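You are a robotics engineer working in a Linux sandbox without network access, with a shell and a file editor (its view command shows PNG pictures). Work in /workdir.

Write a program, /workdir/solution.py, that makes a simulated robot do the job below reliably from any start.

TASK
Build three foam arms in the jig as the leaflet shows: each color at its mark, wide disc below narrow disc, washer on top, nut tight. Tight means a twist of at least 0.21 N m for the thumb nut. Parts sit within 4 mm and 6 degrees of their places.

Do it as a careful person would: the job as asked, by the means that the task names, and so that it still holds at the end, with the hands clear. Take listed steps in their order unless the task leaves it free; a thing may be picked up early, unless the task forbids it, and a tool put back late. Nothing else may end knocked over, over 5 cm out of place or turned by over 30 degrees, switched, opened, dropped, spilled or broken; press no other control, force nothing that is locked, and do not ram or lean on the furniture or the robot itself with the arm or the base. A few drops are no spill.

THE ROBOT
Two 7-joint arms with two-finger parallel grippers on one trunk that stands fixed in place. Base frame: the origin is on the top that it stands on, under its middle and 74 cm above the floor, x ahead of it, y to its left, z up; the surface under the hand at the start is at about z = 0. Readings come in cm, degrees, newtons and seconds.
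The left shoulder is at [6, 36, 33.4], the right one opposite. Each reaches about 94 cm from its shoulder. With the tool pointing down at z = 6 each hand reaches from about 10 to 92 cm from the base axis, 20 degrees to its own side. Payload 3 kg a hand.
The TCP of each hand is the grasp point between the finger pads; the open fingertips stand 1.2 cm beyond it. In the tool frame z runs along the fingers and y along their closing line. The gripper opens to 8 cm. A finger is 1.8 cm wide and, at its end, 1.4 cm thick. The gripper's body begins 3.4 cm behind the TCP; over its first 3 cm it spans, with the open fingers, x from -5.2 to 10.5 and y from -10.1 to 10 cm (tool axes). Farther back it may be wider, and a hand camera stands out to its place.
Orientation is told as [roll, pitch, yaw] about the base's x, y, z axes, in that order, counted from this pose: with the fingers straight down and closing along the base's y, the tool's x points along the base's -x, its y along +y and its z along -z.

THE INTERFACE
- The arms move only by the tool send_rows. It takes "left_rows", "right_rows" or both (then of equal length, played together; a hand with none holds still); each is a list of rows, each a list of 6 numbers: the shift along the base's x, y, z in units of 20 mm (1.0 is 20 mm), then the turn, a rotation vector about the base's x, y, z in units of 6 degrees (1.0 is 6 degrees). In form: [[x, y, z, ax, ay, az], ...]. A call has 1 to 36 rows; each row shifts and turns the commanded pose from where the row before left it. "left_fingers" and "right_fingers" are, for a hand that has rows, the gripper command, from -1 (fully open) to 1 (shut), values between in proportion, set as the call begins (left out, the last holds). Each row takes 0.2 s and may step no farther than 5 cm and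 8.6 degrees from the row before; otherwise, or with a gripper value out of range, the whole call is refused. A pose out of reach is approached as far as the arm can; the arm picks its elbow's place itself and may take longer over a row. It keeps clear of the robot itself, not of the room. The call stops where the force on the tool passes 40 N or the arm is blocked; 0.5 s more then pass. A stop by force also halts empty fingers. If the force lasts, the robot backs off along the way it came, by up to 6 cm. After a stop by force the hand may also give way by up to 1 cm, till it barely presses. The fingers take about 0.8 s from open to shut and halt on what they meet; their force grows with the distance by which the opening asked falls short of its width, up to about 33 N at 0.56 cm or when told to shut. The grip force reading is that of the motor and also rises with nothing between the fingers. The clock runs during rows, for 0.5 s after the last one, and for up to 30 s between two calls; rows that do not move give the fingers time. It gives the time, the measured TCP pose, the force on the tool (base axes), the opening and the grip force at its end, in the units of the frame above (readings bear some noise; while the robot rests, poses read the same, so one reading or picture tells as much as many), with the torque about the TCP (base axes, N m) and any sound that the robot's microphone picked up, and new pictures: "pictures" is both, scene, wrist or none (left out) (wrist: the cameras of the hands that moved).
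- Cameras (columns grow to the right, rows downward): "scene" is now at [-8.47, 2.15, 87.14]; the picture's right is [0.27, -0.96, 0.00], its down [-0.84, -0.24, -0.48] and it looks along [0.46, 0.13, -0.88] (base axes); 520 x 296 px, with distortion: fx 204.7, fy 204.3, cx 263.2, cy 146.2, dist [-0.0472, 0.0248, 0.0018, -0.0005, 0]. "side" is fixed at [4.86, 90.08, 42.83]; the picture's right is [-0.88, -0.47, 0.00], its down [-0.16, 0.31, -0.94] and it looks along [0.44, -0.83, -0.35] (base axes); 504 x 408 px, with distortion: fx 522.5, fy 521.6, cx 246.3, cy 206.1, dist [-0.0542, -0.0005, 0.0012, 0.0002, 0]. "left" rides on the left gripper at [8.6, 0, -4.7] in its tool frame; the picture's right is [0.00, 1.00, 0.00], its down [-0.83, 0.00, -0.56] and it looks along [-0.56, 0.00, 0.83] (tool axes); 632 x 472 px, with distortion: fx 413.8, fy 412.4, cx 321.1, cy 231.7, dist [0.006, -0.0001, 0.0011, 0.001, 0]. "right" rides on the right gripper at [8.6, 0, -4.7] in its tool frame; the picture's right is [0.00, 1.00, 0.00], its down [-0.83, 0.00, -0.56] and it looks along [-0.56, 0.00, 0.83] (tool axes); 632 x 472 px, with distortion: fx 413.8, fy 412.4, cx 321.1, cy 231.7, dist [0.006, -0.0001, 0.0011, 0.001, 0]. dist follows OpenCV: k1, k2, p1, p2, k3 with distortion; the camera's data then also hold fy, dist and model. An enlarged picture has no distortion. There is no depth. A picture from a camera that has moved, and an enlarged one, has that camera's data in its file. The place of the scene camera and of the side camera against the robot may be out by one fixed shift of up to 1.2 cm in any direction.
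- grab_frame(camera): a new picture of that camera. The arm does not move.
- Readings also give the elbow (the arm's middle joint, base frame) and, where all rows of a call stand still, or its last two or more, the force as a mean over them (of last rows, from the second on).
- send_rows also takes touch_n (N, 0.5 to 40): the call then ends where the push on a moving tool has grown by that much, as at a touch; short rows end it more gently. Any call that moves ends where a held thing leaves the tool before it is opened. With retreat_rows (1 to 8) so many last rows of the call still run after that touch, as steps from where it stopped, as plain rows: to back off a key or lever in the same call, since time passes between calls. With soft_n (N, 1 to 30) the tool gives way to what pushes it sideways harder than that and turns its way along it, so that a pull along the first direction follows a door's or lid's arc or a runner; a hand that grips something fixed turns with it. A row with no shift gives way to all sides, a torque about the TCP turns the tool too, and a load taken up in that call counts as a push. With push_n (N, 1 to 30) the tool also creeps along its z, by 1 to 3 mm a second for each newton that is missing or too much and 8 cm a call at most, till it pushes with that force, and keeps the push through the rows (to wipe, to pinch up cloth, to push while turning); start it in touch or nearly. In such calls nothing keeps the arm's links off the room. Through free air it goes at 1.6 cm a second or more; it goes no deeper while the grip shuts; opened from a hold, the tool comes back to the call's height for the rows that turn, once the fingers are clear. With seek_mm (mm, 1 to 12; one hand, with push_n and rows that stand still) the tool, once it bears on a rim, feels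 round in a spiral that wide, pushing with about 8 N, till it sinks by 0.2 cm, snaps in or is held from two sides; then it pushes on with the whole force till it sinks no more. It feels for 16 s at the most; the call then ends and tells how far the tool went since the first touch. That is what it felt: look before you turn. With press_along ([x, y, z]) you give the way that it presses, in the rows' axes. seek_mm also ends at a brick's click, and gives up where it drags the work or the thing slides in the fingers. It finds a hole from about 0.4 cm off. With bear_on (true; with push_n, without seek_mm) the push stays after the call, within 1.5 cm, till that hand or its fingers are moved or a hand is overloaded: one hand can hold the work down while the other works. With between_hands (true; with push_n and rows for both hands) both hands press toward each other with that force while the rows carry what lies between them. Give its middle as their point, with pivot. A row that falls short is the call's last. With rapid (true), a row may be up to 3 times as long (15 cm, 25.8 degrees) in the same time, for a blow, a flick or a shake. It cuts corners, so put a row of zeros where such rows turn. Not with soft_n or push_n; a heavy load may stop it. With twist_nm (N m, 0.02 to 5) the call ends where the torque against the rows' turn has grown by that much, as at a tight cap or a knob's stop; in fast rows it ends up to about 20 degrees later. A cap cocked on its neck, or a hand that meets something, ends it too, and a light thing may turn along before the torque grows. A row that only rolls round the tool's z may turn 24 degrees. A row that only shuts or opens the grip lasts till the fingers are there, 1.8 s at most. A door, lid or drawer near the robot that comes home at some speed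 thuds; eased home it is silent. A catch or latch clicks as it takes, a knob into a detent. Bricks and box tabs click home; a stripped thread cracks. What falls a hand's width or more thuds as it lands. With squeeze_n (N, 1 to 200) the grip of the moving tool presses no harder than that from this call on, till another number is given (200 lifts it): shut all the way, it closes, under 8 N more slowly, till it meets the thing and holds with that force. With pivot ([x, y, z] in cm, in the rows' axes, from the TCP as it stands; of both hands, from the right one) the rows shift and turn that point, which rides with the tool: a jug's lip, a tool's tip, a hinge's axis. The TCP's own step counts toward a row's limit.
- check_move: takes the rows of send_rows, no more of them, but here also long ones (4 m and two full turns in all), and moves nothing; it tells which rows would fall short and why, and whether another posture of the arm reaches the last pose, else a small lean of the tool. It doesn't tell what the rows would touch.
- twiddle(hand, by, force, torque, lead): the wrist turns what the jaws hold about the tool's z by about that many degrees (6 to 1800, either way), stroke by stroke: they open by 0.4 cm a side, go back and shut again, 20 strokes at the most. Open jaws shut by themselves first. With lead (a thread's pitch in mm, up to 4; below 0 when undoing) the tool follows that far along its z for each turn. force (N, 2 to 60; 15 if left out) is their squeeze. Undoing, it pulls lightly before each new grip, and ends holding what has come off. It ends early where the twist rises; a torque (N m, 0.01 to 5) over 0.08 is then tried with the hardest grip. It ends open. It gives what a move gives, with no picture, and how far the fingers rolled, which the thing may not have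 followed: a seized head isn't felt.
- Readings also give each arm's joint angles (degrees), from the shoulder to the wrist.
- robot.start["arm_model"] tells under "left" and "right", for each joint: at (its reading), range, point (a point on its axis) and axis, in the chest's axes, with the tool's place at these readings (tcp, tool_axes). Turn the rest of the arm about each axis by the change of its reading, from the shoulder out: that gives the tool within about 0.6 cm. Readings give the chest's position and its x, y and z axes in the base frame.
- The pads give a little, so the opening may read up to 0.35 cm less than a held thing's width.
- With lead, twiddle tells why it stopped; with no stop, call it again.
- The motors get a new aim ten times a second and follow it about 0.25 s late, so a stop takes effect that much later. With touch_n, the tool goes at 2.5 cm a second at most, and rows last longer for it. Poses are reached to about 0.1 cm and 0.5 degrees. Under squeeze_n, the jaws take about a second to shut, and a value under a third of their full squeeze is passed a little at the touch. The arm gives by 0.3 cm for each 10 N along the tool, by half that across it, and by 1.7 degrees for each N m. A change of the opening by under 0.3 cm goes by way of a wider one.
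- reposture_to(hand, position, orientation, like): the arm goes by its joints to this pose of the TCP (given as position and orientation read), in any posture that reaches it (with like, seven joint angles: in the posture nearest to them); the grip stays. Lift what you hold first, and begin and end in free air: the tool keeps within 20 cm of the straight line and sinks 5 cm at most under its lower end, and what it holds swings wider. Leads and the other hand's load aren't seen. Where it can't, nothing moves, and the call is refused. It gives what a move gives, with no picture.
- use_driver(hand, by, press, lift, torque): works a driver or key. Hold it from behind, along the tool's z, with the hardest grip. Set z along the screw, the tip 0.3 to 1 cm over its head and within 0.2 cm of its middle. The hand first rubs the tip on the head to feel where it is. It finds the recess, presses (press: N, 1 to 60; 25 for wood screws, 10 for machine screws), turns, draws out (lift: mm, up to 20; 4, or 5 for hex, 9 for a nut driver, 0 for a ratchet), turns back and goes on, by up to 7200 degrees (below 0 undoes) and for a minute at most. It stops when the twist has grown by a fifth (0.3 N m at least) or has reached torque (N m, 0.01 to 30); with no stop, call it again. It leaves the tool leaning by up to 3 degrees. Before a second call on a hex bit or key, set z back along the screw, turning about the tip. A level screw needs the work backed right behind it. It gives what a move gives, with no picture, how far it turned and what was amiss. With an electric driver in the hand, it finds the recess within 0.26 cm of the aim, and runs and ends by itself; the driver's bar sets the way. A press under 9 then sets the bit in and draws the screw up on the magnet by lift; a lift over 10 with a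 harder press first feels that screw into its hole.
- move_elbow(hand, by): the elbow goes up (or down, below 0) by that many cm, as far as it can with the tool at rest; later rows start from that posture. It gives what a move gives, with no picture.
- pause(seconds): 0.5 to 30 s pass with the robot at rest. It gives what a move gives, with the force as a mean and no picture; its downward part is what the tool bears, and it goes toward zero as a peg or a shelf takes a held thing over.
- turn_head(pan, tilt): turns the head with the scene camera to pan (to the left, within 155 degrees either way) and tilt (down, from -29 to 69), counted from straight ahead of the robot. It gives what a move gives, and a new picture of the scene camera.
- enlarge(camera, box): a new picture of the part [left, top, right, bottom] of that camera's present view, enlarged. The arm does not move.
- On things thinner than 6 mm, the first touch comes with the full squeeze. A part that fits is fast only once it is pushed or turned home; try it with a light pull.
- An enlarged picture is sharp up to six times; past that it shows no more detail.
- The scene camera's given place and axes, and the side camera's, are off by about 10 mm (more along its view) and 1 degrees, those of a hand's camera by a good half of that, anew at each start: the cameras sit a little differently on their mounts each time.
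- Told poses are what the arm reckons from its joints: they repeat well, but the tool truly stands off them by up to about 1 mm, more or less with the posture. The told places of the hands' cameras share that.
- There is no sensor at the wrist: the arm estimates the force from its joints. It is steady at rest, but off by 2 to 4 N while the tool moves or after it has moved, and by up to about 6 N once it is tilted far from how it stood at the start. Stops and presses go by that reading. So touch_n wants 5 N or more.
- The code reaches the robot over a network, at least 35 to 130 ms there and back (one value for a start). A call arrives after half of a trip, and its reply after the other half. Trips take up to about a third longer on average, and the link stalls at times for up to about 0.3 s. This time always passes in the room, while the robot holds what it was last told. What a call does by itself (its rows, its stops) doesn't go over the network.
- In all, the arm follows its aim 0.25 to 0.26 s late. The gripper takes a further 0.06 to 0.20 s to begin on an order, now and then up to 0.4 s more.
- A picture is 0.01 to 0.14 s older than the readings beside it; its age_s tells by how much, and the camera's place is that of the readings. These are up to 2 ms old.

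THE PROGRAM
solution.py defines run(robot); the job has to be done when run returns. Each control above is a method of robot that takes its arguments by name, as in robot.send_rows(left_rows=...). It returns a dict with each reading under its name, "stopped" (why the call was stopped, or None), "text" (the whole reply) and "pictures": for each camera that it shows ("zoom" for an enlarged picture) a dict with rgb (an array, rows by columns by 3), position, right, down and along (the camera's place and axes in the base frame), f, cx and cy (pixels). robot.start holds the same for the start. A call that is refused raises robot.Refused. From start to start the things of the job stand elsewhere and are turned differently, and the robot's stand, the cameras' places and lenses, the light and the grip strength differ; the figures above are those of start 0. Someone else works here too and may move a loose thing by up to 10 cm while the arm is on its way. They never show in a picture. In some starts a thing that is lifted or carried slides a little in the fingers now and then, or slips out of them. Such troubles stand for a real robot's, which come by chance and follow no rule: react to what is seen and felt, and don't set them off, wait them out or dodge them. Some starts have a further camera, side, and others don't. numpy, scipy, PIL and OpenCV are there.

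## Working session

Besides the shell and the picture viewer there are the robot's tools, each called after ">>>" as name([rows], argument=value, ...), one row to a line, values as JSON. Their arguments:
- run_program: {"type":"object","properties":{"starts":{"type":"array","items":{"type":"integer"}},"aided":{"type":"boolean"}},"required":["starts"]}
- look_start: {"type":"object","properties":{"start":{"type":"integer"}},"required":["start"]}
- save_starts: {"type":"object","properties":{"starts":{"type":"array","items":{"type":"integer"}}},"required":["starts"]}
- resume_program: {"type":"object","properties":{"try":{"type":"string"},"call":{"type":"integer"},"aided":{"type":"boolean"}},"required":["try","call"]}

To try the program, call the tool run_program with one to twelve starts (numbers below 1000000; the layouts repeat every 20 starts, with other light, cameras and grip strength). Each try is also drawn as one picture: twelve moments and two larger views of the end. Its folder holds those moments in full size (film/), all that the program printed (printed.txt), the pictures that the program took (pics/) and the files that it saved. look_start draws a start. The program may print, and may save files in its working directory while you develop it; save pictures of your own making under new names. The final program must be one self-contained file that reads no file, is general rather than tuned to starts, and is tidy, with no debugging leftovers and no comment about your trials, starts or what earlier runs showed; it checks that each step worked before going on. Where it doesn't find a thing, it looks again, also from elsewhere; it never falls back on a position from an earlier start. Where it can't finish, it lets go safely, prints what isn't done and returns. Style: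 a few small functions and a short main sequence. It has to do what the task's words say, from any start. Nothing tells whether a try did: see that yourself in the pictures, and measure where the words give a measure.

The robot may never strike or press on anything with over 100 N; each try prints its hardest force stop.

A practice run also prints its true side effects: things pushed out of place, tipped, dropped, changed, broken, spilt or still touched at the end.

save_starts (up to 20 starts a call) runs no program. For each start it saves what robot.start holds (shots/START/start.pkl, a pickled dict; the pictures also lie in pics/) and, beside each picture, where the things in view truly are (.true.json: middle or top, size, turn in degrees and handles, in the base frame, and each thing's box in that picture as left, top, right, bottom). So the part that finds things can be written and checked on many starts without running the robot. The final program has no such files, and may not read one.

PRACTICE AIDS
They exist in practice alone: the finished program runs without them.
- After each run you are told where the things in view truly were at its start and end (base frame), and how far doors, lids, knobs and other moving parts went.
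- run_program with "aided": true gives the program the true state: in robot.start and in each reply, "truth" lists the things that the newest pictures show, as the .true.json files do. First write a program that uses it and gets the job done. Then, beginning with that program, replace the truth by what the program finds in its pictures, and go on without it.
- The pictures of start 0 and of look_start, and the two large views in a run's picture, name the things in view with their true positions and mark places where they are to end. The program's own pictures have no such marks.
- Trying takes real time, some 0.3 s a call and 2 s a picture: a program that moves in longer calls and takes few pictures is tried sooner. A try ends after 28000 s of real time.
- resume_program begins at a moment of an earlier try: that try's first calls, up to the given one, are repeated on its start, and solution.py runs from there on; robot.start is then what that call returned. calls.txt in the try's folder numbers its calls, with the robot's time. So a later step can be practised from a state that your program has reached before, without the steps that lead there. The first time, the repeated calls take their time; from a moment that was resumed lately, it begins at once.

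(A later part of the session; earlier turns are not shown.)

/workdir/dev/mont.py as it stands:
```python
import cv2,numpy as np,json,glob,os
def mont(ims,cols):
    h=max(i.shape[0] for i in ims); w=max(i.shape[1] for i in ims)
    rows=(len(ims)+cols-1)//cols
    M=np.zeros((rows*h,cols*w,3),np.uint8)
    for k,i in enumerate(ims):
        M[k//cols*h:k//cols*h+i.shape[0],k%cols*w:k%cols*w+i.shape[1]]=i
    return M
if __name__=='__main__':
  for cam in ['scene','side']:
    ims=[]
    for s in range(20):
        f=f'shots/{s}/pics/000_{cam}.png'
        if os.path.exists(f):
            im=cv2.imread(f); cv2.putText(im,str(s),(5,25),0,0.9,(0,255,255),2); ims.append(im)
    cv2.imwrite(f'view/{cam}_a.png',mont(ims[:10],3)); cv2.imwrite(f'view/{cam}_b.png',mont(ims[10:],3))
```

View /workdir/view/side_a.png

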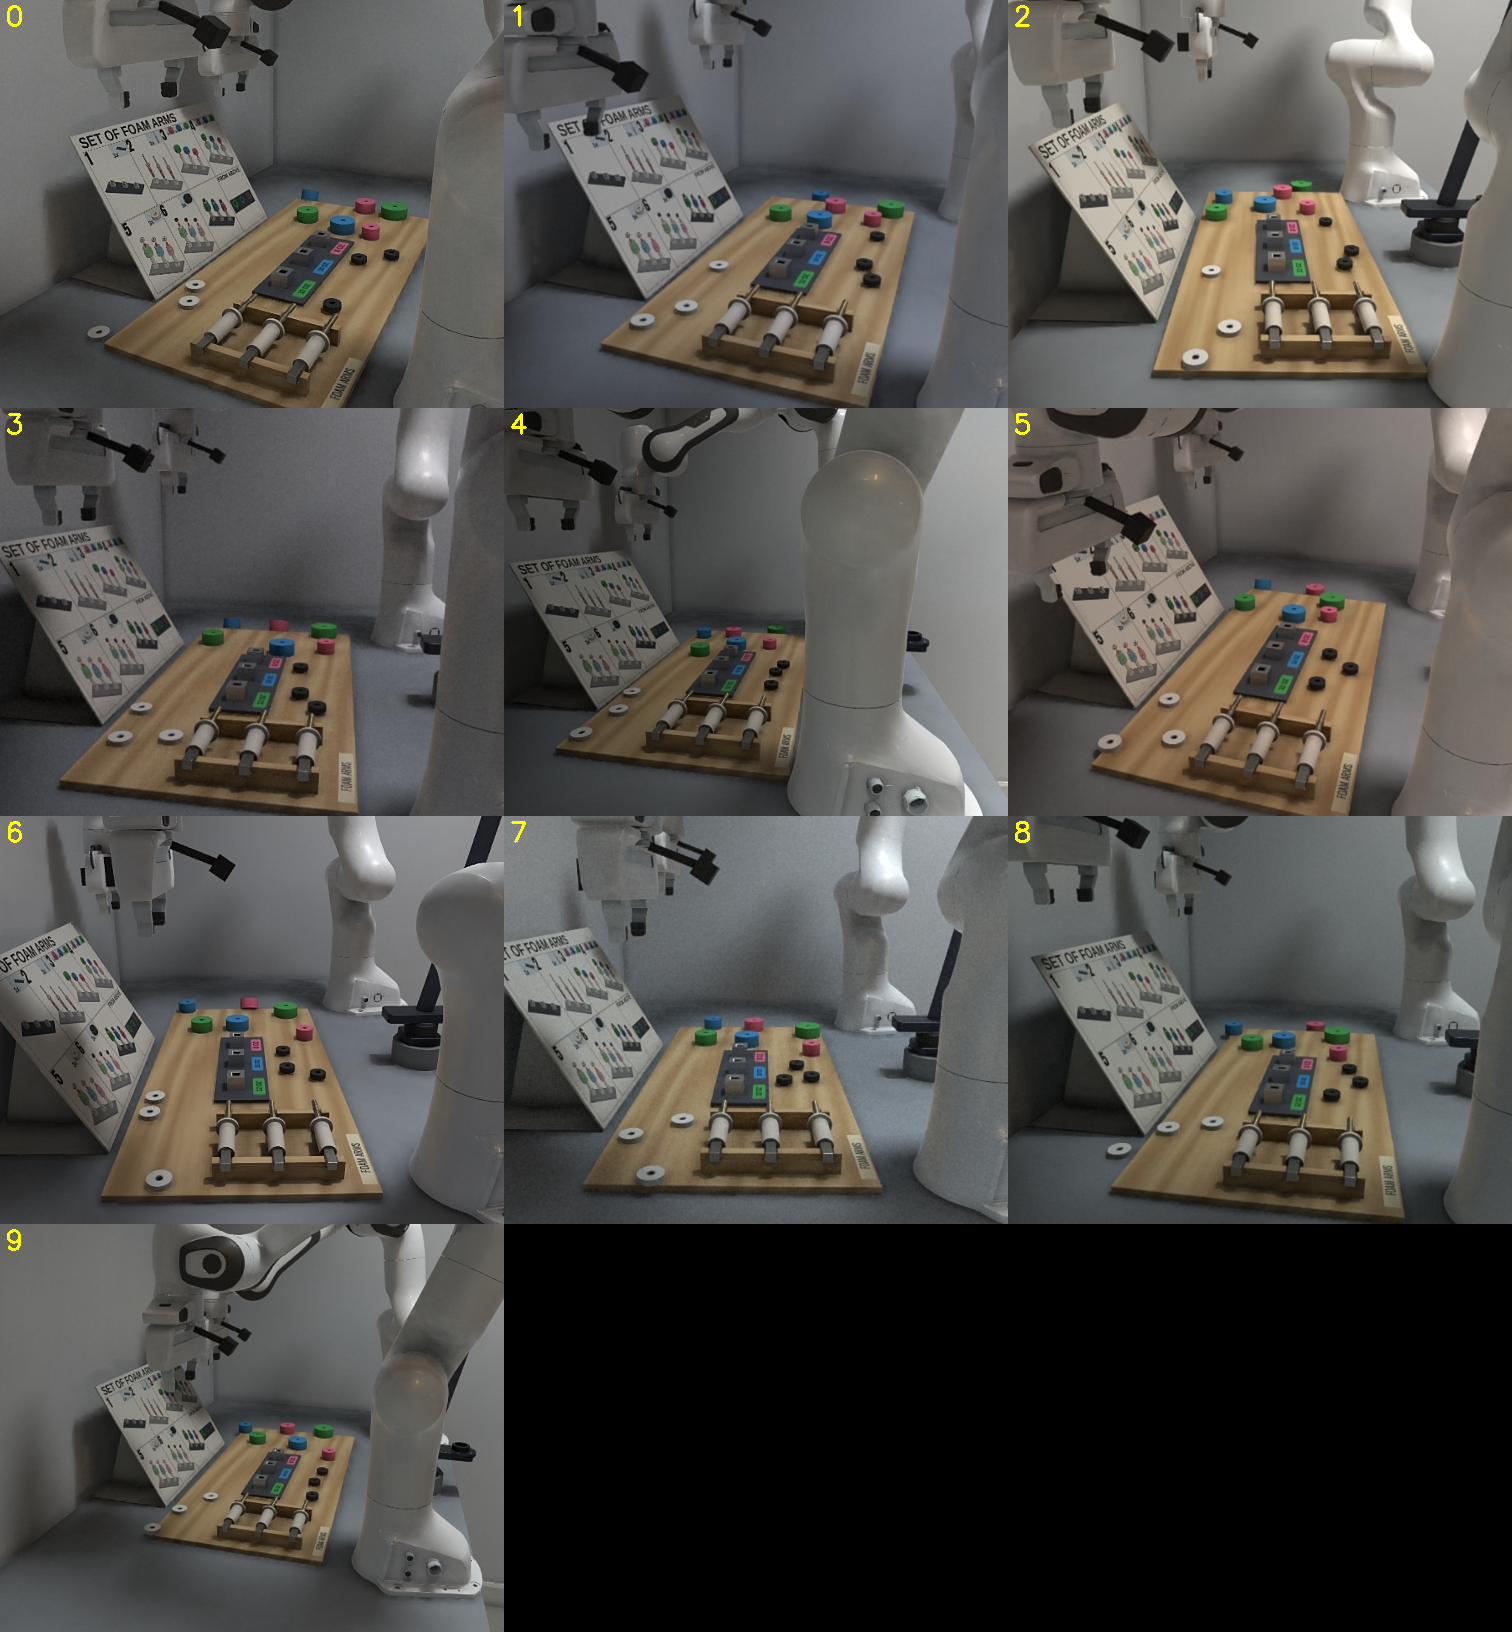

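```bash
cd /workdir; cat > dev/base.py <<'E'
import numpy as np, cv2, pickle
from scipy.spatial.transform import Rotation as Rot
R0=np.diag([-1.,1.,-1.])
def ori(r,p,y): return Rot.from_euler('xyz',[r,p,y],degrees=True).as_matrix()@R0
def rot(axis,deg):
    a=np.array(axis,float); return Rot.from_rotvec(a/np.linalg.norm(a)*np.radians(deg)).as_matrix()
def rv(R): return np.degrees(Rot.from_matrix(R).as_rotvec())
class Bot:
    def __init__(s,robot):
        s.r=robot; s.last=robot.start; s.n=0
    def pose(s,h): return np.array(s.last[h+'_position'],float), ori(*s.last[h+'_orientation'])
    def rows(s,h,p,R,step=4.0,turn=7.0,start=None):
        p0,Q=start or s.pose(h)
        d=np.array(p,float)-p0; w=rv(R@Q.T)
        n=max(1,int(np.ceil(max(np.linalg.norm(d)/step,np.linalg.norm(w)/turn))))
        return [list(d/n/2)+list(w/n/6)]*n
    def go(s,h,p,R=None,step=4.0,turn=7.0,f=None,**kw):
        if R is None: R=s.pose(h)[1]
        rows=s.rows(h,p,R,step,turn)
        while rows:
            a={h+'_rows':rows[:36]}; rows=rows[36:]
            if f is not None: a[h+'_fingers']=f
            s.last=s.r.send_rows(**a,**kw)
            if s.last['stopped']: print('STOP',s.last['stopped']); break
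        q,Q=s.pose(h)
        print(h,'at',q,s.last[h+'_orientation'],'err',np.round(q-p,2),np.round(rv(Q@R.T),1),'F',s.last[h+'_contact_force'],'w',s.last[h+'_grip_width'],'j',s.last[h+'_joint angles'])
        return s.last
    def snap(s,cam,name,box=None):
        o=s.r.grab_frame(camera=cam) if box is None else s.r.enlarge(camera=cam,box=box)
        p=o['pictures'][cam if box is None else 'zoom']
        cv2.imwrite(name+'.png',p['rgb'][...,::-1]); pickle.dump({**p,'reading':{k:v for k,v in o.items() if k!='pictures'}},open(name+'.pkl','wb'))
        return p
E
cat > dev/e1.py <<'E'
def run(robot):
    b=Bot(robot)
    print([k for k in robot.start]); print(robot.start.get('truth'))
    print([m for m in dir(robot) if not m.startswith('_')])
    b.go('right',[45,-30,32],ori(0,0,0))
    b.go('left',[36,10,28],ori(0,-20,0))
    b.snap('left','leaf')
    b.go('left',[40,10,22],ori(0,0,0))
    b.snap('left','jig0')
    b.go('left',[30,10,15],ori(0,0,0))
    b.snap('left','jig1')
    b.go('left',[37,10,16],ori(0,34,0))
    b.snap('left','jig2')
    b.go('left',[31,35,16],ori(0,34,0))
    b.snap('left','rack2')
    b.go('left',[25,35,15],ori(0,0,0))
    b.snap('left','rack1')
    print(b.last['text'])
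    b.go('right',[30,-18,24],ori(0,0,0))
    b.snap('right','discs')
    b.go('right',[25,2,8],ori(0,0,0))
    b.snap('right','nuts')
E
cat dev/base.py dev/e1.py > solution.py
```

```text
(no output)
```

>>> run_program(starts=[0], aided=true)

```text
start 0: the program ran to its end; ended at 18 s after 17 calls; force stops 0; side effects: none; picture: runs/003_start0/film.png
truly, at the start (base frame, cm): arm spindle middle [24.0, 35.0, 3.6], turned 89.0 degrees; wide green foam disc middle [27.2, -22.8, 2.5], turned 94.0 degrees; narrow green foam disc middle [44.0, -12.2, 2.5], turned 88.0 degrees; thick washer middle [55.0, 42.7, 0.4], turned -134.0 degrees; arm spindle middle [30.5, 35.0, 3.6], turned 89.0 degrees; wide blue foam disc middle [35.0, -9.5, 2.5], turned -90.0 degrees; narrow blue foam disc middle [49.1, -26.7, 1.9], turned -4.0 degrees; thick washer middle [46.9, 30.7, 1.6], turned 31.0 degrees; arm spindle middle [37.0, 35.0, 3.6], turned 89.0 degrees; wide pink foam disc middle [34.0, -23.4, 2.5], turned 92.0 degrees; narrow pink foam disc middle [28.7, -8.6, 2.5], turned -164.0 degrees; thick washer middle [49.0, 25.7, 1.6], turned 178.0 degrees; thumb nut middle [26.2, 22.2, 1.9], turned -73.0 degrees; thumb nut middle [27.3, 4.2, 1.9], turned -32.0 degrees; thumb nut middle [22.4, -0.3, 1.9], turned -176.0 degrees; foam arm leaflet middle [63.0, 10.0, 13.3], turned -90.0 degrees
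truly, at the end (base frame, cm): arm spindle middle [24.0, 35.0, 3.6], turned 89.0 degrees; wide green foam disc middle [27.2, -22.8, 2.5], turned 94.0 degrees; narrow green foam disc middle [44.0, -12.2, 2.5], turned 88.0 degrees; thick washer middle [55.0, 42.7, 0.4], turned -134.0 degrees; arm spindle middle [30.5, 35.0, 3.6], turned 89.0 degrees; wide blue foam disc middle [35.0, -9.5, 2.5], turned -90.0 degrees; narrow blue foam disc middle [49.1, -26.7, 1.9], turned -4.0 degrees; thick washer middle [46.9, 30.7, 1.6], turned 31.0 degrees; arm spindle middle [37.0, 35.0, 3.6], turned 89.0 degrees; wide pink foam disc middle [34.0, -23.4, 2.5], turned 92.0 degrees; narrow pink foam disc middle [28.7, -8.6, 2.5], turned -164.0 degrees; thick washer middle [49.0, 25.7, 1.6], turned 178.0 degrees; thumb nut middle [26.2, 22.2, 1.9], turned -73.0 degrees; thumb nut middle [27.3, 4.2, 1.9], turned -32.0 degrees; thumb nut middle [22.4, -0.3, 1.9], turned -176.0 degrees; arm jig middle [35.0, 10.0, 2.8], turned -90.0 degrees
aflet', 'centre': [63.0, 10.0, 13.3], 'size': [42.0, 19.3, 26.5], 'yaw': -90.0, 'tilt': 0, 'foot_top_z': [0.0, 26.5]}]
['Refused', 'start']
right at [ 45.05 -29.96  31.99] [-0.2, 0.0, 0.2] err [ 0.05  0.04 -0.01] [-0.2 -0.   0.2] F [0.8, 0.1, 0.8] w 8.0 j [13.5, -26.1, -4.4, 147.0, -2.5, 59.0, 10.5]
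left at [36.   10.05 28.01] [0.3, -20.1, -0.1] err [0.   0.05 0.01] [ 0.3 -0.1  0. ] F [0.1, 0.8, 0.7] w 8.0 j [9.7, -35.5, 38.3, 160.6, 12.0, 34.7, 36.0]
left at [40.01 10.02 21.94] [-0.2, 0.0, 0.3] err [ 0.01  0.02 -0.06] [-0.2 -0.   0.3] F [-1.0, 0.6, 0.6] w 8.0 j [3.8, -12.5, 34.2, 148.9, 10.8, 41.9, 29.6]
left at [30.02  9.96 15.01] [-0.3, -0.1, -0.1] err [ 0.02 -0.04  0.01] [-0.3 -0.1 -0.1] F [0.3, 1.8, 1.1] w 8.0 j [12.5, -14.6, 39.4, 164.0, 19.8, 28.5, 33.4]
left at [37.03  9.99 15.99] [0.4, 34.2, 0.0] err [ 0.03 -0.01 -0.01] [ 0.3  0.2 -0.2] F [0.5, 0.4, 0.0] w 8.0 j [4.1, 9.7, 28.7, 134.6, 14.4, 66.9, 24.4]
left at [30.94 34.94 16.  ] [-0.8, 33.9, -0.3] err [-0.06 -0.06  0.  ] [-0.7 -0.1  0.1] F [-0.3, 0.6, 1.9] w 8.0 j [-10.8, -12.1, 12.8, 159.3, 4.2, 66.5, -2.0]
left at [28.3  35.01 15.57] [0.0, 18.8, 0.0] err [3.3  0.01 0.57] [ 0.  18.8  0. ] F [1.5, 1.9, 1.3] w 8.0 j [-17.9, -30.3, 25.0, 173.7, 16.0, 54.5, -9.7]
clock: 13.8
left_position: [28.3, 35.01, 15.57]
left_orientation: [0.0, 18.8, 0.0]
left_contact_force: [1.5, 1.9, 1.3]
left_moment: [0.07, -0.01, 0.16]
left_grip_width: 8.0
left_grip_force: 0.0
left_joint angles: [-17.9, -30.3, 25.0, 173.7, 16.0, 54.5, -9.7]
left_elbow: [-2.01, 29.79, 64.51]
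left hand out of reach, approached as far as the arm can: row 3 (row 3: joint 4 at its end (1 is at the shoulder); short by 0.9 cm and 5.0 degrees)
right_position: [45.04, -29.94, 31.98]
right_orientation: [-0.2, 0.0, 0.3]
right_contact_force: [0.0, -0.3, -1.0]
right_moment: [-0.02, -0.03, -0.25]
right_grip_width: 8.0
right_grip_force: 0.0
right_joint angles: [13.5, -26.1, -4.4, 147.0, -2.4, 59.0, 10.6]
right_elbow: [-0.19, -38.1, 65.41]
left joints allow a turn about the tool's z of: [200.0, -150.0]
chest position: [-0.02, 0.0, 33.41]
chest axes: [[1.0, 0.0001, 0.0], [-0.0001, 1.0, 0.0], [0.0, 0.0, 1.0]]
head pan, tilt: [15.9, 61.2]
right at [ 30.   -18.04  23.98] [0.1, -0.1, -0.2] err [ 0.   -0.04 -0.02] [ 0.1 -0.1 -0.2] F [1.3, -2.1, 0.3] w 8.0 j [26.9, -39.7, 11.6, 169.1, 9.6, 50.2, 29.8]
right at [24.99  2.    8.04] [-0.2, -0.1, -0.1] err [-0.01  0.    0.04] [-0.2 -0.1 -0.1] F [0.3, -1.5, -0.6] w 8.0 j [33.2, 12.7, 26.8, 150.7, -18.2, 19.0, 76.8]
```

```bash
cd /workdir; ls runs/003_start0 runs/003_start0/*/; cat runs/003_start0/calls.txt | cut -c1-200 | head -5; head -c 1500 runs/003_start0/printed.txt; python3 -c "
import sys; sys.path.insert(0,'dev')
from mont import *
ims=[cv2.imread(f'runs/003_start0/{n}.png')[::-1,::-1] for n in ['leaf','jig0','jig1','jig2','rack2','nuts']]
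cv2.imwrite('view/a.png',mont(ims,2))"
```

```text
runs/003_start0:
calls.txt
discs.pkl
discs.png
film
film.png
jig0.pkl
jig0.png
jig1.pkl
jig1.png
jig2.pkl
jig2.png
leaf.pkl
leaf.png
nuts.pkl
nuts.png
pics
printed.txt
rack1.pkl
rack1.png
rack2.pkl
rack2.png
solution.py

runs/003_start0/film/:
00_0s.png
01_0s.png
02_5s.png
03_5s.png
04_5s.png
05_10s.png
06_10s.png
07_16s.png
08_16s.png
09_16s.png
10_18s.png
11_18s.png

runs/003_start0/pics/:
000_left.json
000_left.png
000_right.json
000_right.png
000_scene.json
000_scene.png
000_side.json
000_side.png
004_left.json
004_left.png
006_left.json
006_left.png
008_left.json
008_left.png
010_left.json
010_left.png
013_left.json
013_left.png
015_left.json
015_left.png
018_right.json
018_right.png
020_right.json
020_right.png
1 2.8 s send_rows
2 5.2 s send_rows
3 5.4 s grab_frame
4 6.8 s send_rows
5 6.9 s grab_frame
['stopped', 'text', 'clock', 'left_position', 'left_orientation', 'left_contact_force', 'left_moment', 'left_grip_width', 'left_grip_force', 'left_joint angles', 'left_elbow', 'right_position', 'right_orientation', 'right_contact_force', 'right_moment', 'right_grip_width', 'right_grip_force', 'right_joint angles', 'right_elbow', 'chest position', 'chest axes', 'head pan, tilt', 'truth', 'pictures', 'arm_model']
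[{'name': 'arm spindle', 'centre': [24.0, 35.0, 3.6], 'size': [3.1, 3.1, 16.0], 'yaw': 89.0, 'tilt': 90, 'foot_top_z': [2.0, 5.2]}, {'name': 'wide green foam disc', 'centre': [27.2, -22.8, 2.5], 'size': [5.8, 5.8, 2.5], 'yaw': 94.0, 'tilt': 0, 'foot_top_z': [1.2, 3.7]}, {'name': 'narrow green foam disc', 'centre': [44.0, -12.2, 2.5], 'size': [4.8, 4.8, 2.5], 'yaw': 88.0, 'tilt': 0, 'foot_top_z': [1.2, 3.7]}, {'name': 'thick washer', 'centre': [55.0, 42.7, 0.4], 'size': [3.2, 3.0, 0.8], 'yaw': -134.0, 'tilt': 0, 'foot_top_z': [0.0, 0.8]}, {'name': 'arm spindle', 'centre': [30.5, 35.0, 3.6], 'size': [3.1, 3.1, 16.0], 'yaw': 89.0, 'tilt': 90, 'foot_top_z': [2.0, 5.2]}, {'name': 'wide blue foam disc', 'centre': [35.0, -9.5, 2.5], 'size': [5.2, 5.2, 2.5], 'yaw': -90.0, 'tilt': 0, 'foot_top_z': [1.2, 3.7]}, {'name': 'narrow blue foam disc', 'centre': [49.1, -26.7, 1.9], 'size': [4.2, 4.2, 2.5], 'yaw': -4.0, 'tilt': 20, 'foot_top_z': [-0.1, 3.8]}, {'name': 'thick washer', 'centre': [46.9, 30.7, 1.6], 'size': [3.2, 3.0, 0.8], 'yaw': 31.0, 'tilt': 0, 'foot_top_z': [1.2, 2.0]}, 
```

View /workdir/view/a.png

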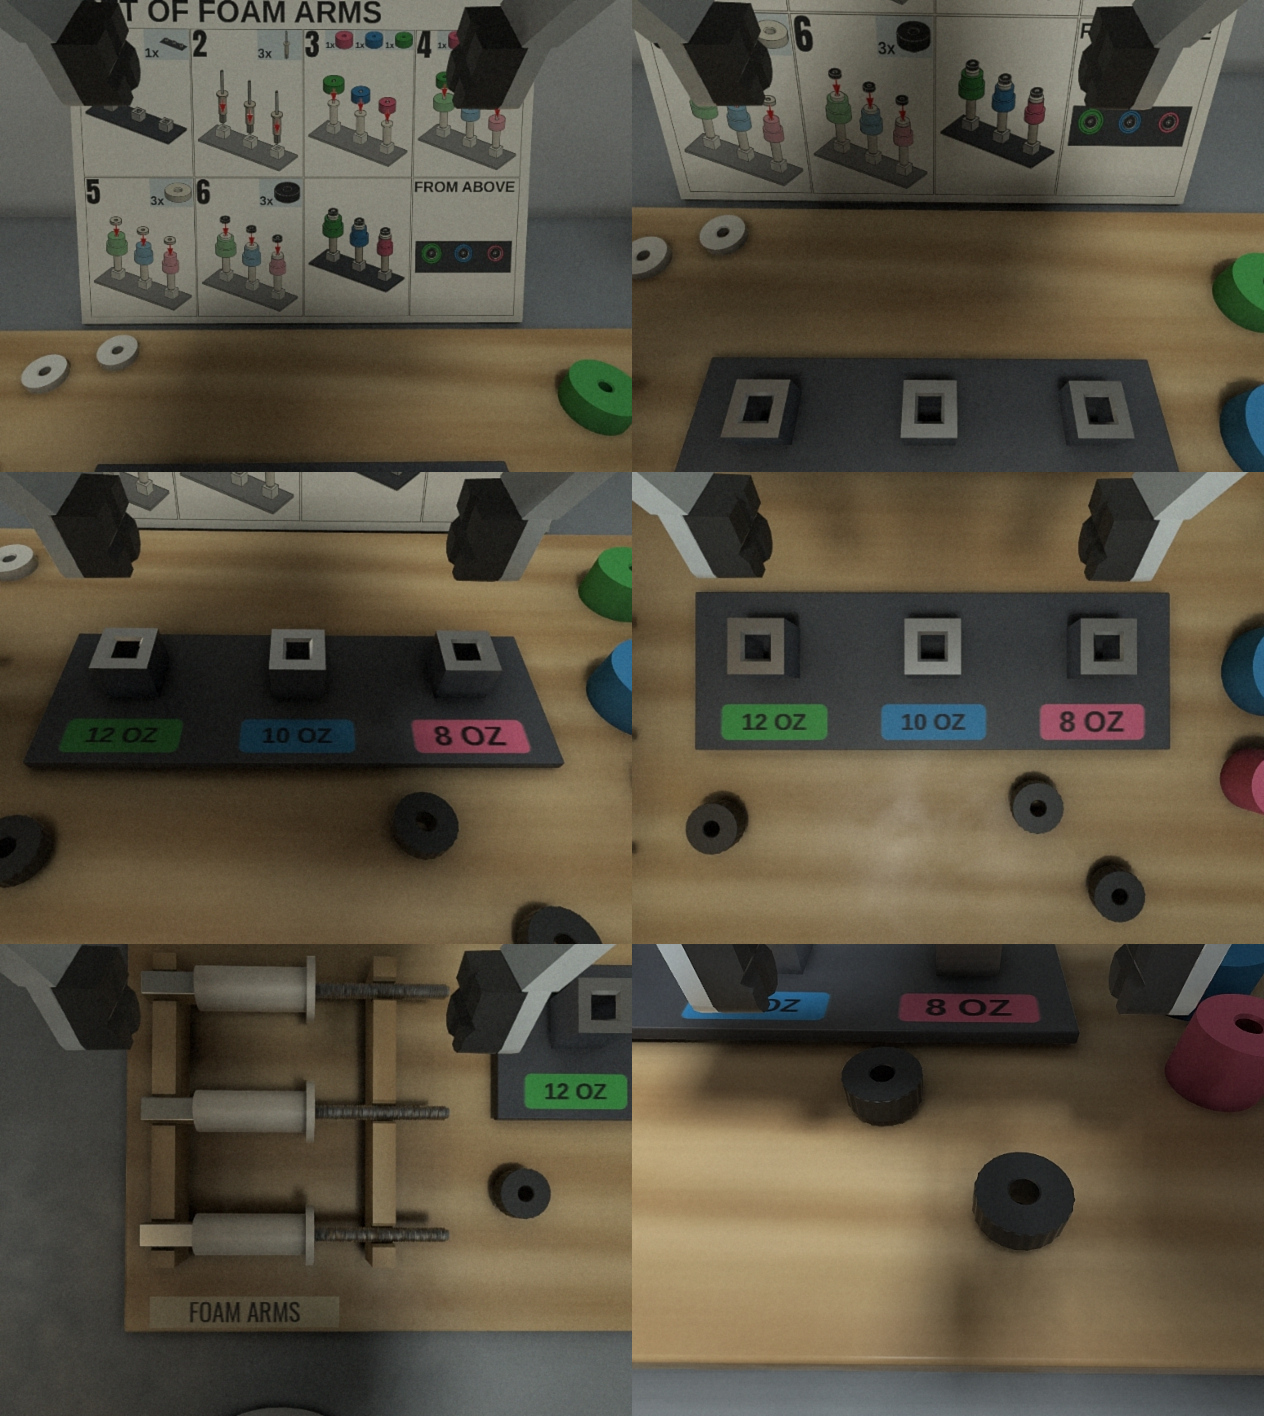

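```bash
cd /workdir; cat > dev/e2.py <<'E'
def proj(p,X):
    d=np.array(X)-p['position']; z=d@p['along']
    return np.array([p['cx']+p['f']*(d@p['right'])/z,p['cy']+p.get('fy',p['f'])*(d@p['down'])/z])
def run(robot):
    b=Bot(robot)
    def zoom(h,name,X,w):
        p=robot.grab_frame(camera=h)['pictures'][h]
        u=proj(p,X); 
        q=b.snap(h,name,[int(u[0]-w),int(u[1]-w*.75),int(u[0]+w),int(u[1]+w*.75)])
        print(name,{k:v for k,v in q.items() if k!='rgb'},q['rgb'].shape)
    b.go('right',[45,-30,32],ori(0,0,0))
    b.go('left',[36,10,28],ori(0,0,0))
    b.go('left',[41,10,12],ori(0,34,0))
    zoom('left','sock',[36.5,10,4.4],60)
    b.go('left',[35,35,14],ori(0,34,0))
    zoom('left','foot',[30.5,41,3.6],60)
    zoom('left','tip',[30.5,29,3.6],60)
    b.go('left',[51,30.7,12],ori(0,34,0))
    zoom('left','washer',[46.9,30.7,2],60)
    b.go('left',[40,20,20],ori(0,0,0))
    b.go('right',[32,4,12],ori(0,34,0))
    zoom('right','nut',[27.3,4.2,2.6],60)
    b.go('right',[39.5,-9.5,14],ori(0,34,0))
    zoom('right','disc',[35,-9.5,3.7],90)
    b.go('right',[38,-12,22],ori(0,0,90))
    b.go('right',[38,-12,22],rot([1,0,0],45)@ori(0,0,90))
    b.snap('right','hand')
    print(b.last['truth'])
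E
cat dev/base.py dev/e2.py > solution.py
```

```text
(no output)
```

>>> run_program(starts=[0], aided=true)

```text
start 0: the program ran to its end; ended at 25 s after 23 calls; force stops 1, the hardest at 40 N; side effects: none; picture: runs/004_start0/film.png
truly, at the start (base frame, cm): arm spindle middle [24.0, 35.0, 3.6], turned 89.0 degrees; wide green foam disc middle [27.2, -22.8, 2.5], turned 94.0 degrees; narrow green foam disc middle [44.0, -12.2, 2.5], turned 88.0 degrees; thick washer middle [55.0, 42.7, 0.4], turned -134.0 degrees; arm spindle middle [30.5, 35.0, 3.6], turned 89.0 degrees; wide blue foam disc middle [35.0, -9.5, 2.5], turned -90.0 degrees; narrow blue foam disc middle [49.1, -26.7, 1.9], turned -4.0 degrees; thick washer middle [46.9, 30.7, 1.6], turned 31.0 degrees; arm spindle middle [37.0, 35.0, 3.6], turned 89.0 degrees; wide pink foam disc middle [34.0, -23.4, 2.5], turned 92.0 degrees; narrow pink foam disc middle [28.7, -8.6, 2.5], turned -164.0 degrees; thick washer middle [49.0, 25.7, 1.6], turned 178.0 degrees; thumb nut middle [26.2, 22.2, 1.9], turned -73.0 degrees; thumb nut middle [27.3, 4.2, 1.9], turned -32.0 degrees; thumb nut middle [22.4, -0.3, 1.9], turned -176.0 degrees; foam arm leaflet middle [63.0, 10.0, 13.3], turned -90.0 degrees
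truly, at the end (base frame, cm): arm spindle middle [24.0, 35.0, 3.6], turned 89.0 degrees; wide green foam disc middle [27.2, -22.8, 2.5], turned 94.0 degrees; narrow green foam disc middle [44.0, -12.2, 2.5], turned 88.0 degrees; thick washer middle [55.0, 42.7, 0.4], turned -134.0 degrees; arm spindle middle [30.5, 35.0, 3.6], turned 89.0 degrees; wide blue foam disc middle [35.0, -9.5, 2.5], turned -90.0 degrees; narrow blue foam disc middle [49.1, -26.7, 1.9], turned -4.0 degrees; thick washer middle [46.9, 30.7, 1.6], turned 31.0 degrees; arm spindle middle [37.0, 35.0, 3.6], turned 89.0 degrees; wide pink foam disc middle [34.0, -23.4, 2.5], turned 92.0 degrees; narrow pink foam disc middle [28.7, -8.6, 2.5], turned -164.0 degrees; thick washer middle [49.0, 25.7, 1.6], turned 178.0 degrees; thumb nut middle [26.2, 22.2, 1.9], turned -73.0 degrees; thumb nut middle [27.3, 4.2, 1.9], turned -32.0 degrees; thumb nut middle [22.4, -0.3, 1.9], turned -176.0 degrees; arm jig middle [35.0, 10.0, 2.8], turned -90.0 degrees
7.0, 'age_s': 0.028} (472, 632, 3)
right at [ 38.01 -11.95  22.15] [-0.1, -0.1, 90.2] err [0.01 0.05 0.15] [ 0.1 -0.1  0.2] F [0.6, -0.9, -1.0] w 8.0 j [27.6, -15.7, 9.7, 153.9, 3.9, 41.5, -56.2]
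right at [ 38.03 -12.03  21.94] [0.0, -45.0, 89.9] err [ 0.03 -0.03 -0.06] [ 0.  -0.  -0.1] F [0.0, -1.1, 0.8] w 8.0 j [49.4, -18.9, -21.6, 161.3, 70.9, 34.1, -122.7]
[{'name': 'arm spindle', 'centre': [24.0, 35.0, 3.6], 'size': [3.1, 3.1, 16.0], 'yaw': 89.0, 'tilt': 90, 'foot_top_z': [2.0, 5.2]}, {'name': 'wide green foam disc', 'centre': [27.2, -22.8, 2.5], 'size': [5.8, 5.8, 2.5], 'yaw': 94.0, 'tilt': 0, 'foot_top_z': [1.2, 3.7]}, {'name': 'narrow green foam disc', 'centre': [44.0, -12.2, 2.5], 'size': [4.8, 4.8, 2.5], 'yaw': 88.0, 'tilt': 0, 'foot_top_z': [1.2, 3.7]}, {'name': 'thick washer', 'centre': [55.0, 42.7, 0.4], 'size': [3.2, 3.0, 0.8], 'yaw': -134.0, 'tilt': 0, 'foot_top_z': [0.0, 0.8]}, {'name': 'arm spindle', 'centre': [30.5, 35.0, 3.6], 'size': [3.1, 3.1, 16.0], 'yaw': 89.0, 'tilt': 90, 'foot_top_z': [2.0, 5.2]}, {'name': 'wide blue foam disc', 'centre': [35.0, -9.5, 2.5], 'size': [5.2, 5.2, 2.5], 'yaw': -90.0, 'tilt': 0, 'foot_top_z': [1.2, 3.7]}, {'name': 'narrow blue foam disc', 'centre': [49.1, -26.7, 1.9], 'size': [4.2, 4.2, 2.5], 'yaw': -4.0, 'tilt': 20, 'foot_top_z': [-0.1, 3.8]}, {'name': 'thick washer', 'centre': [46.9, 30.7, 1.6], 'size': [3.2, 3.0, 0.8], 'yaw': 31.0, 'tilt': 0, 'foot_top_z': [1.2, 2.0]}, {'name': 'arm spindle', 'centre': [37.0, 35.0, 3.6], 'size': [3.1, 3.1, 16.0], 'yaw': 89.0, 'tilt': 90, 'foot_top_z': [2.0, 5.2]}, {'name': 'wide pink foam disc', 'centre': [34.0, -23.4, 2.5], 'size': [4.6, 4.6, 2.5], 'yaw': 92.0, 'tilt': 0, 'foot_top_z': [1.2, 3.7]}, {'name': 'narrow pink foam disc', 'centre': [28.7, -8.6, 2.5], 'size': [3.6, 3.6, 2.5], 'yaw': -164.0, 'tilt': 0, 'foot_top_z': [1.2, 3.7]}, {'name': 'thick washer', 'centre': [49.0, 25.7, 1.6], 'size': [3.2, 3.0, 0.8], 'yaw': 178.0, 'tilt': 0, 'foot_top_z': [1.2, 2.0]}, {'name':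 'thumb nut', 'centre': [26.2, 22.2, 1.9], 'size': [2.8, 2.8, 1.4], 'yaw': -73.0, 'tilt': 0, 'foot_top_z': [1.2, 2.6]}, {'name': 'thumb nut', 'centre': [27.3, 4.2, 1.9], 'size': [2.8, 2.8, 1.4], 'yaw': -32.0, 'tilt': 0, 'foot_top_z': [1.2, 2.6]}, {'name': 'thumb nut', 'centre': [22.4, -0.3, 1.9], 'size': [2.8, 2.8, 1.4], 'yaw': -176.0, 'tilt': 0, 'foot_top_z': [1.2, 2.6]}, {'name': 'arm jig', 'centre': [35.0, 10.0, 2.8], 'size': [27.0, 9.0, 3.2], 'yaw': -90.0, 'tilt': 0, 'foot_top_z': [1.2, 4.4]}]
```

```bash
cd /workdir; grep -v "^\[{" runs/004_start0/printed.txt | grep -E "STOP|^left|^right|^sock" | cut -c1-330; python3 -c "
import sys; sys.path.insert(0,'dev')
from mont import *
ims=[cv2.imread(f'runs/004_start0/{n}.png')[::-1,::-1] for n in ['sock','foot','tip','washer','nut','disc']]
cv2.imwrite('view/a.png',mont(ims,2))"
```

```text
right at [ 45.05 -29.96  31.99] [-0.2, 0.0, 0.2] err [ 0.05  0.04 -0.01] [-0.2 -0.   0.2] F [0.8, 0.1, 0.8] w 8.0 j [13.5, -26.1, -4.4, 147.0, -2.5, 59.0, 10.5]
left at [35.94  9.95 27.97] [0.2, 0.0, 0.1] err [-0.06 -0.05 -0.03] [0.2 0.  0.1] F [0.5, 0.7, 0.5] w 8.0 j [11.6, -25.5, 29.2, 150.0, 14.9, 53.7, 29.5]
left at [41.13 10.1  11.96] [-0.1, 34.1, 0.0] err [ 0.13  0.1  -0.04] [-0.1  0.1  0.1] F [0.7, 1.1, 0.7] w 8.0 j [6.5, 19.5, 23.9, 128.2, 10.2, 63.9, 24.2]
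sock {'position': array([36.63, 10.11, 20.74]), 'right': array([-0.0015,  1.    , -0.0027]), 'down': array([1.    , 0.0015, 0.0047]), 'along': array([ 0.0047, -0.0027, -1.    ]), 'f': 2165.9, 'cx': 327.0, 'cy': 266.2, 'age_s': 0.028} (472, 632, 3)
left at [34.88 34.98 14.05] [-0.4, 33.9, 0.0] err [-0.12 -0.02  0.05] [-0.3 -0.1  0.2] F [0.9, 1.8, 1.1] w 8.0 j [-9.1, -2.6, 10.6, 152.7, 1.7, 63.8, 0.1]
left at [51.07 30.65 11.98] [-0.1, 34.1, -0.1] err [ 0.07 -0.05 -0.02] [-0.1  0.1 -0. ] F [0.3, 1.5, 0.8] w 8.0 j [-7.2, 23.0, 13.1, 120.0, -1.5, 71.5, 7.3]
left at [40. 20. 20.] [0.2, -0.2, -0.2] err [0. 0. 0.] [ 0.2 -0.2 -0.2] F [1.2, 2.0, 1.1] w 8.0 j [3.2, -18.2, 23.8, 158.9, 11.3, 38.2, 16.9]
STOP stopped in row 11 (left hand): the force on the tool passed its limit at 40 N (the readings are from after the stop); the commanded pose is now the measured one
right at [33.37  0.46 13.9 ] [-0.2, 30.8, -0.6] err [ 1.37 -3.54  1.9 ] [-0.2 -3.2 -0.5] F [-0.4, -0.5, -1.1] w 8.0 j [31.3, 14.7, 14.7, 130.3, 21.1, 59.3, 32.0]
right at [39.36 -9.6  13.95] [0.1, 33.9, 0.0] err [-0.14 -0.1  -0.05] [ 0.1 -0.1 -0.1] F [0.3, 0.8, 0.0] w 8.0 j [23.1, 13.9, 8.6, 130.6, 16.7, 66.0, 21.1]
right at [ 38.01 -11.95  22.15] [-0.1, -0.1, 90.2] err [0.01 0.05 0.15] [ 0.1 -0.1  0.2] F [0.6, -0.9, -1.0] w 8.0 j [27.6, -15.7, 9.7, 153.9, 3.9, 41.5, -56.2]
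right at [ 38.03 -12.03  21.94] [0.0, -45.0, 89.9] err [ 0.03 -0.03 -0.06] [ 0.  -0.  -0.1] F [0.0, -1.1, 0.8] w 8.0 j [49.4, -18.9, -21.6, 161.3, 70.9, 34.1, -122.7]
```

View /workdir/view/a.png

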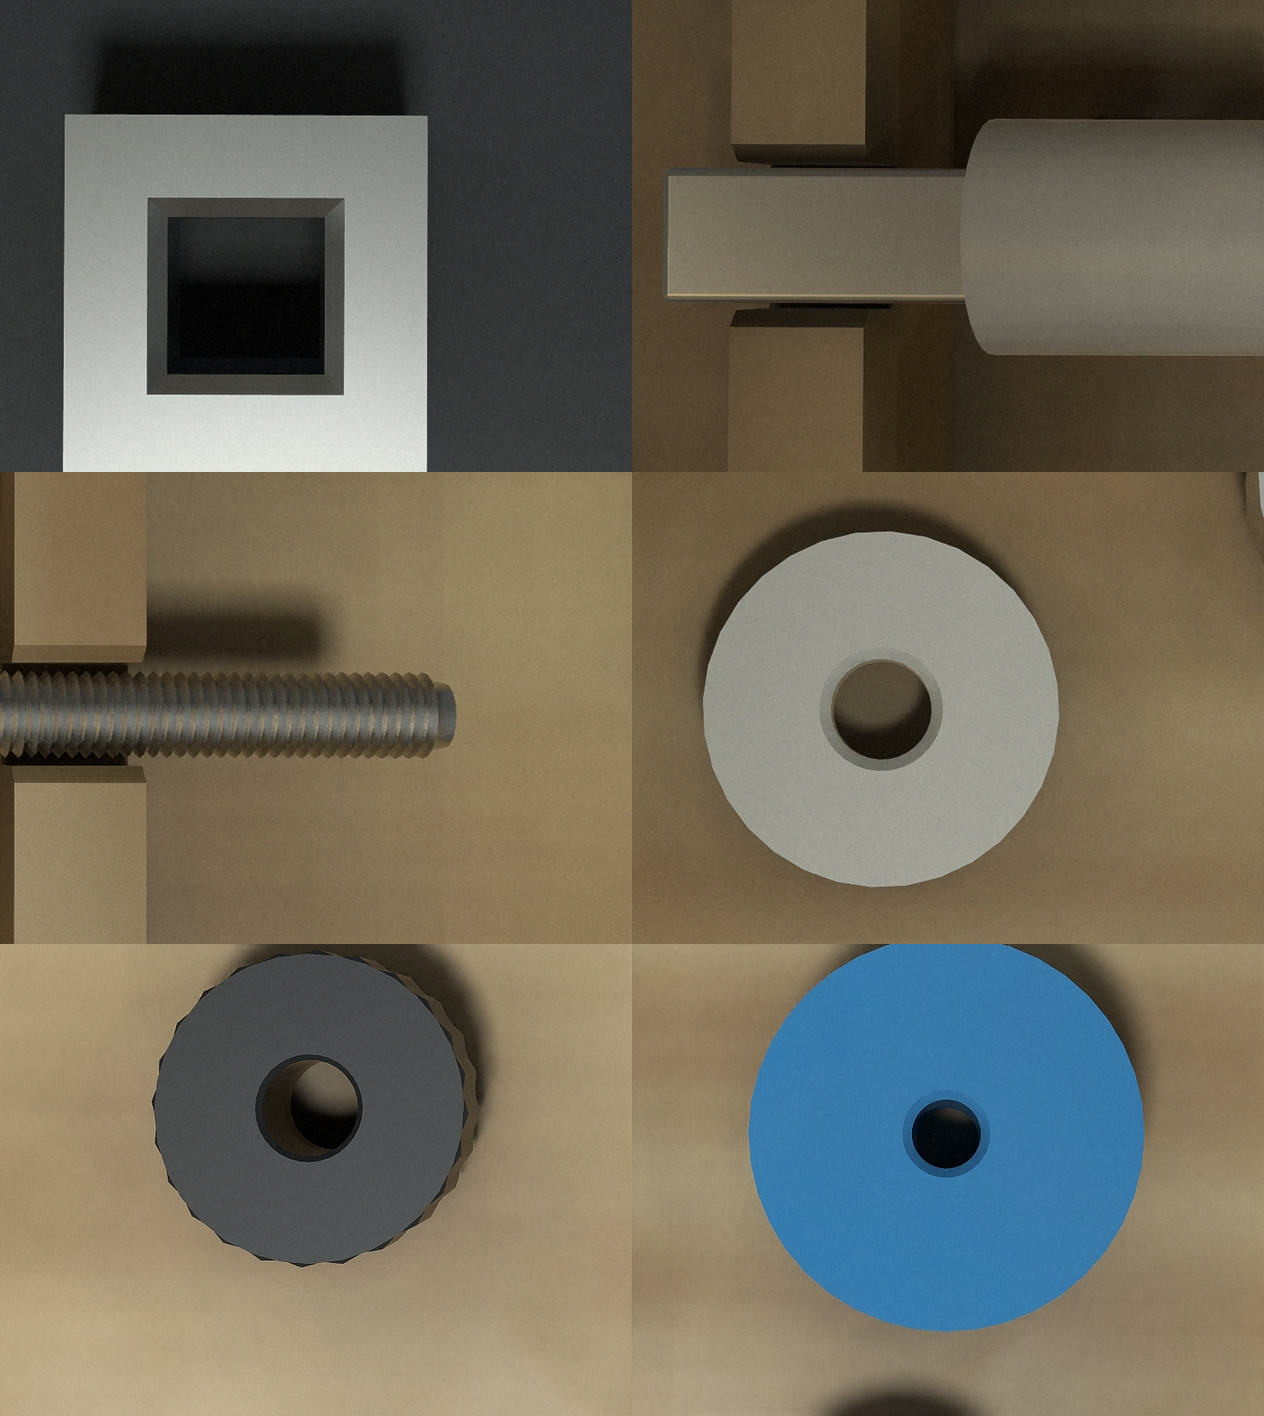

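View /workdir/runs/004_start0/film.png

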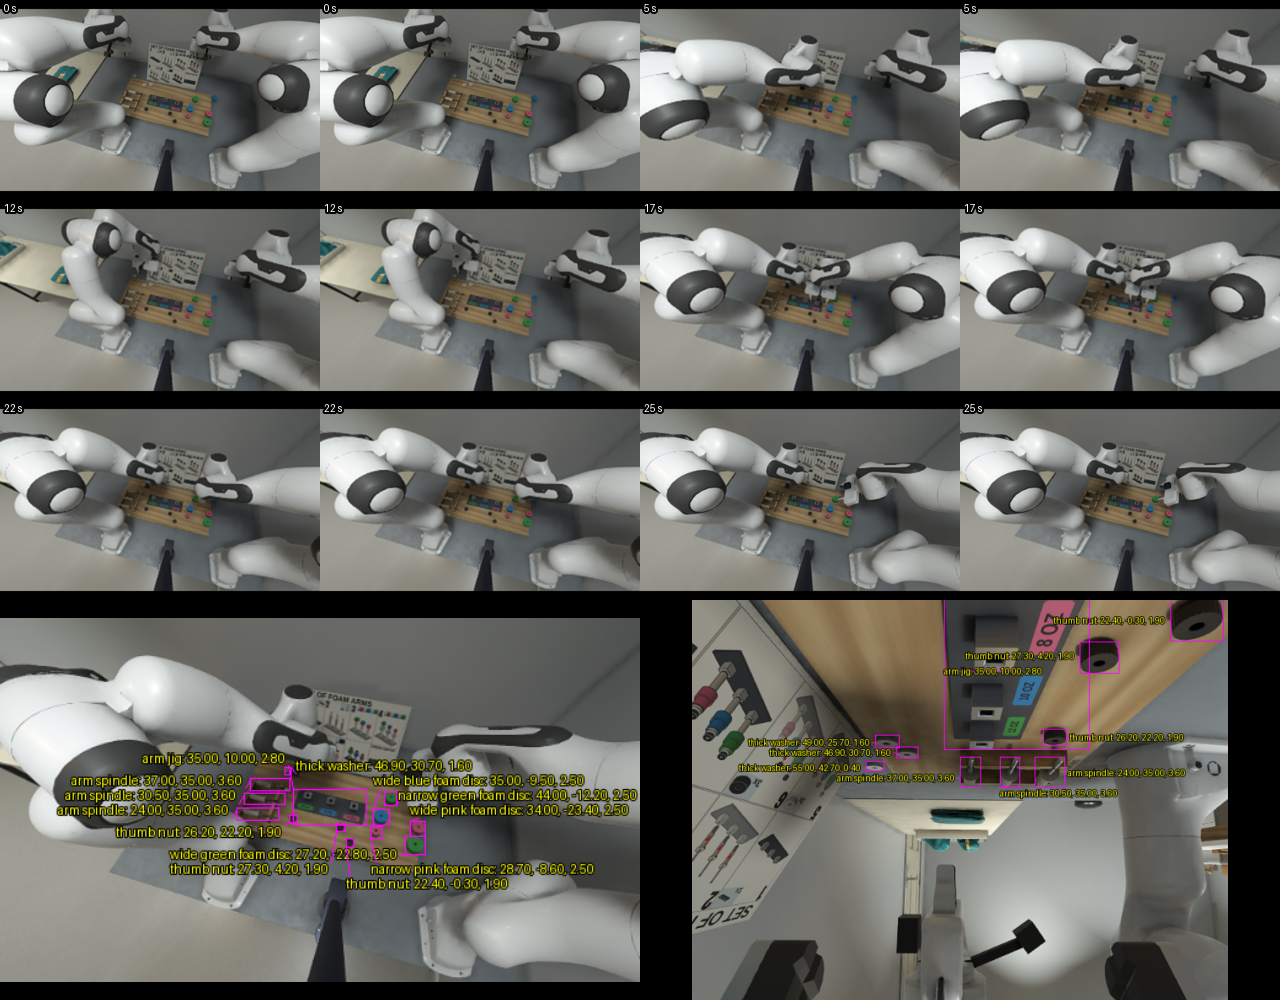

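```bash
cd /workdir
cat > dev/e3.py <<'E'
def T(b,name,near):
    L=[t for t in b.r.grab_frame(camera='scene')['truth'] if name in t['name']]
    return min(L,key=lambda t:np.linalg.norm(np.array(t['centre'])-near)) if L else None
def run(robot):
    b=Bot(robot); h='left'
    b.go('right',[40,-45,32],ori(0,0,0))
    b.go(h,[40,40,25],ori(0,0,0))
    for k,(x,y) in enumerate([(37,1),(30.5,10),(24,19)]):
        Rg=rot([1,0,0],10)@ori(0,0,90)
        print('toolx',Rg[:,0])
        g=np.array([x,35.7,3.6])
        b.go(h,g+[0,0,10],Rg,f=0.0)
        b.go(h,g,Rg,step=2)
        b.last=robot.send_rows(left_rows=[[0]*6],left_fingers=1); print(b.last['left_grip_width'],b.last['left_grip_force'])
        b.snap(h,f'g{k}')
        b.go(h,g+[0,0,14],Rg,step=2)
        Ri=rot([1,0,0],-90)@Rg
        b.go(h,[36,y+6,20],Ri)
        b.go(h,[36,y,13.0],Ri)
        b.go(h,[36,y,13.0],Ri)
        b.snap(h,f'h{k}')
        print(T(b,'spindle',[36,y,10]))
        b.go(h,[36,y,8.5],Ri,step=0.5,touch_n=10)
        print(b.last['text'])
        print(T(b,'spindle',[36,y,10]))
        b.last=robot.send_rows(left_rows=[[0]*6]*3,left_fingers=0); print(b.last['text'][-300:])
        p,_=b.pose(h)
        b.go(h,p-Ri[:,2]*6,Ri)
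        b.go(h,p-Ri[:,2]*6+[0,3,10],Ri)
        print(T(b,'spindle',[36,y,10]))
    b.go(h,[40,45,30],ori(0,0,0))
E
cat dev/base.py dev/e3.py > solution.py
```

```text
(no output)
```

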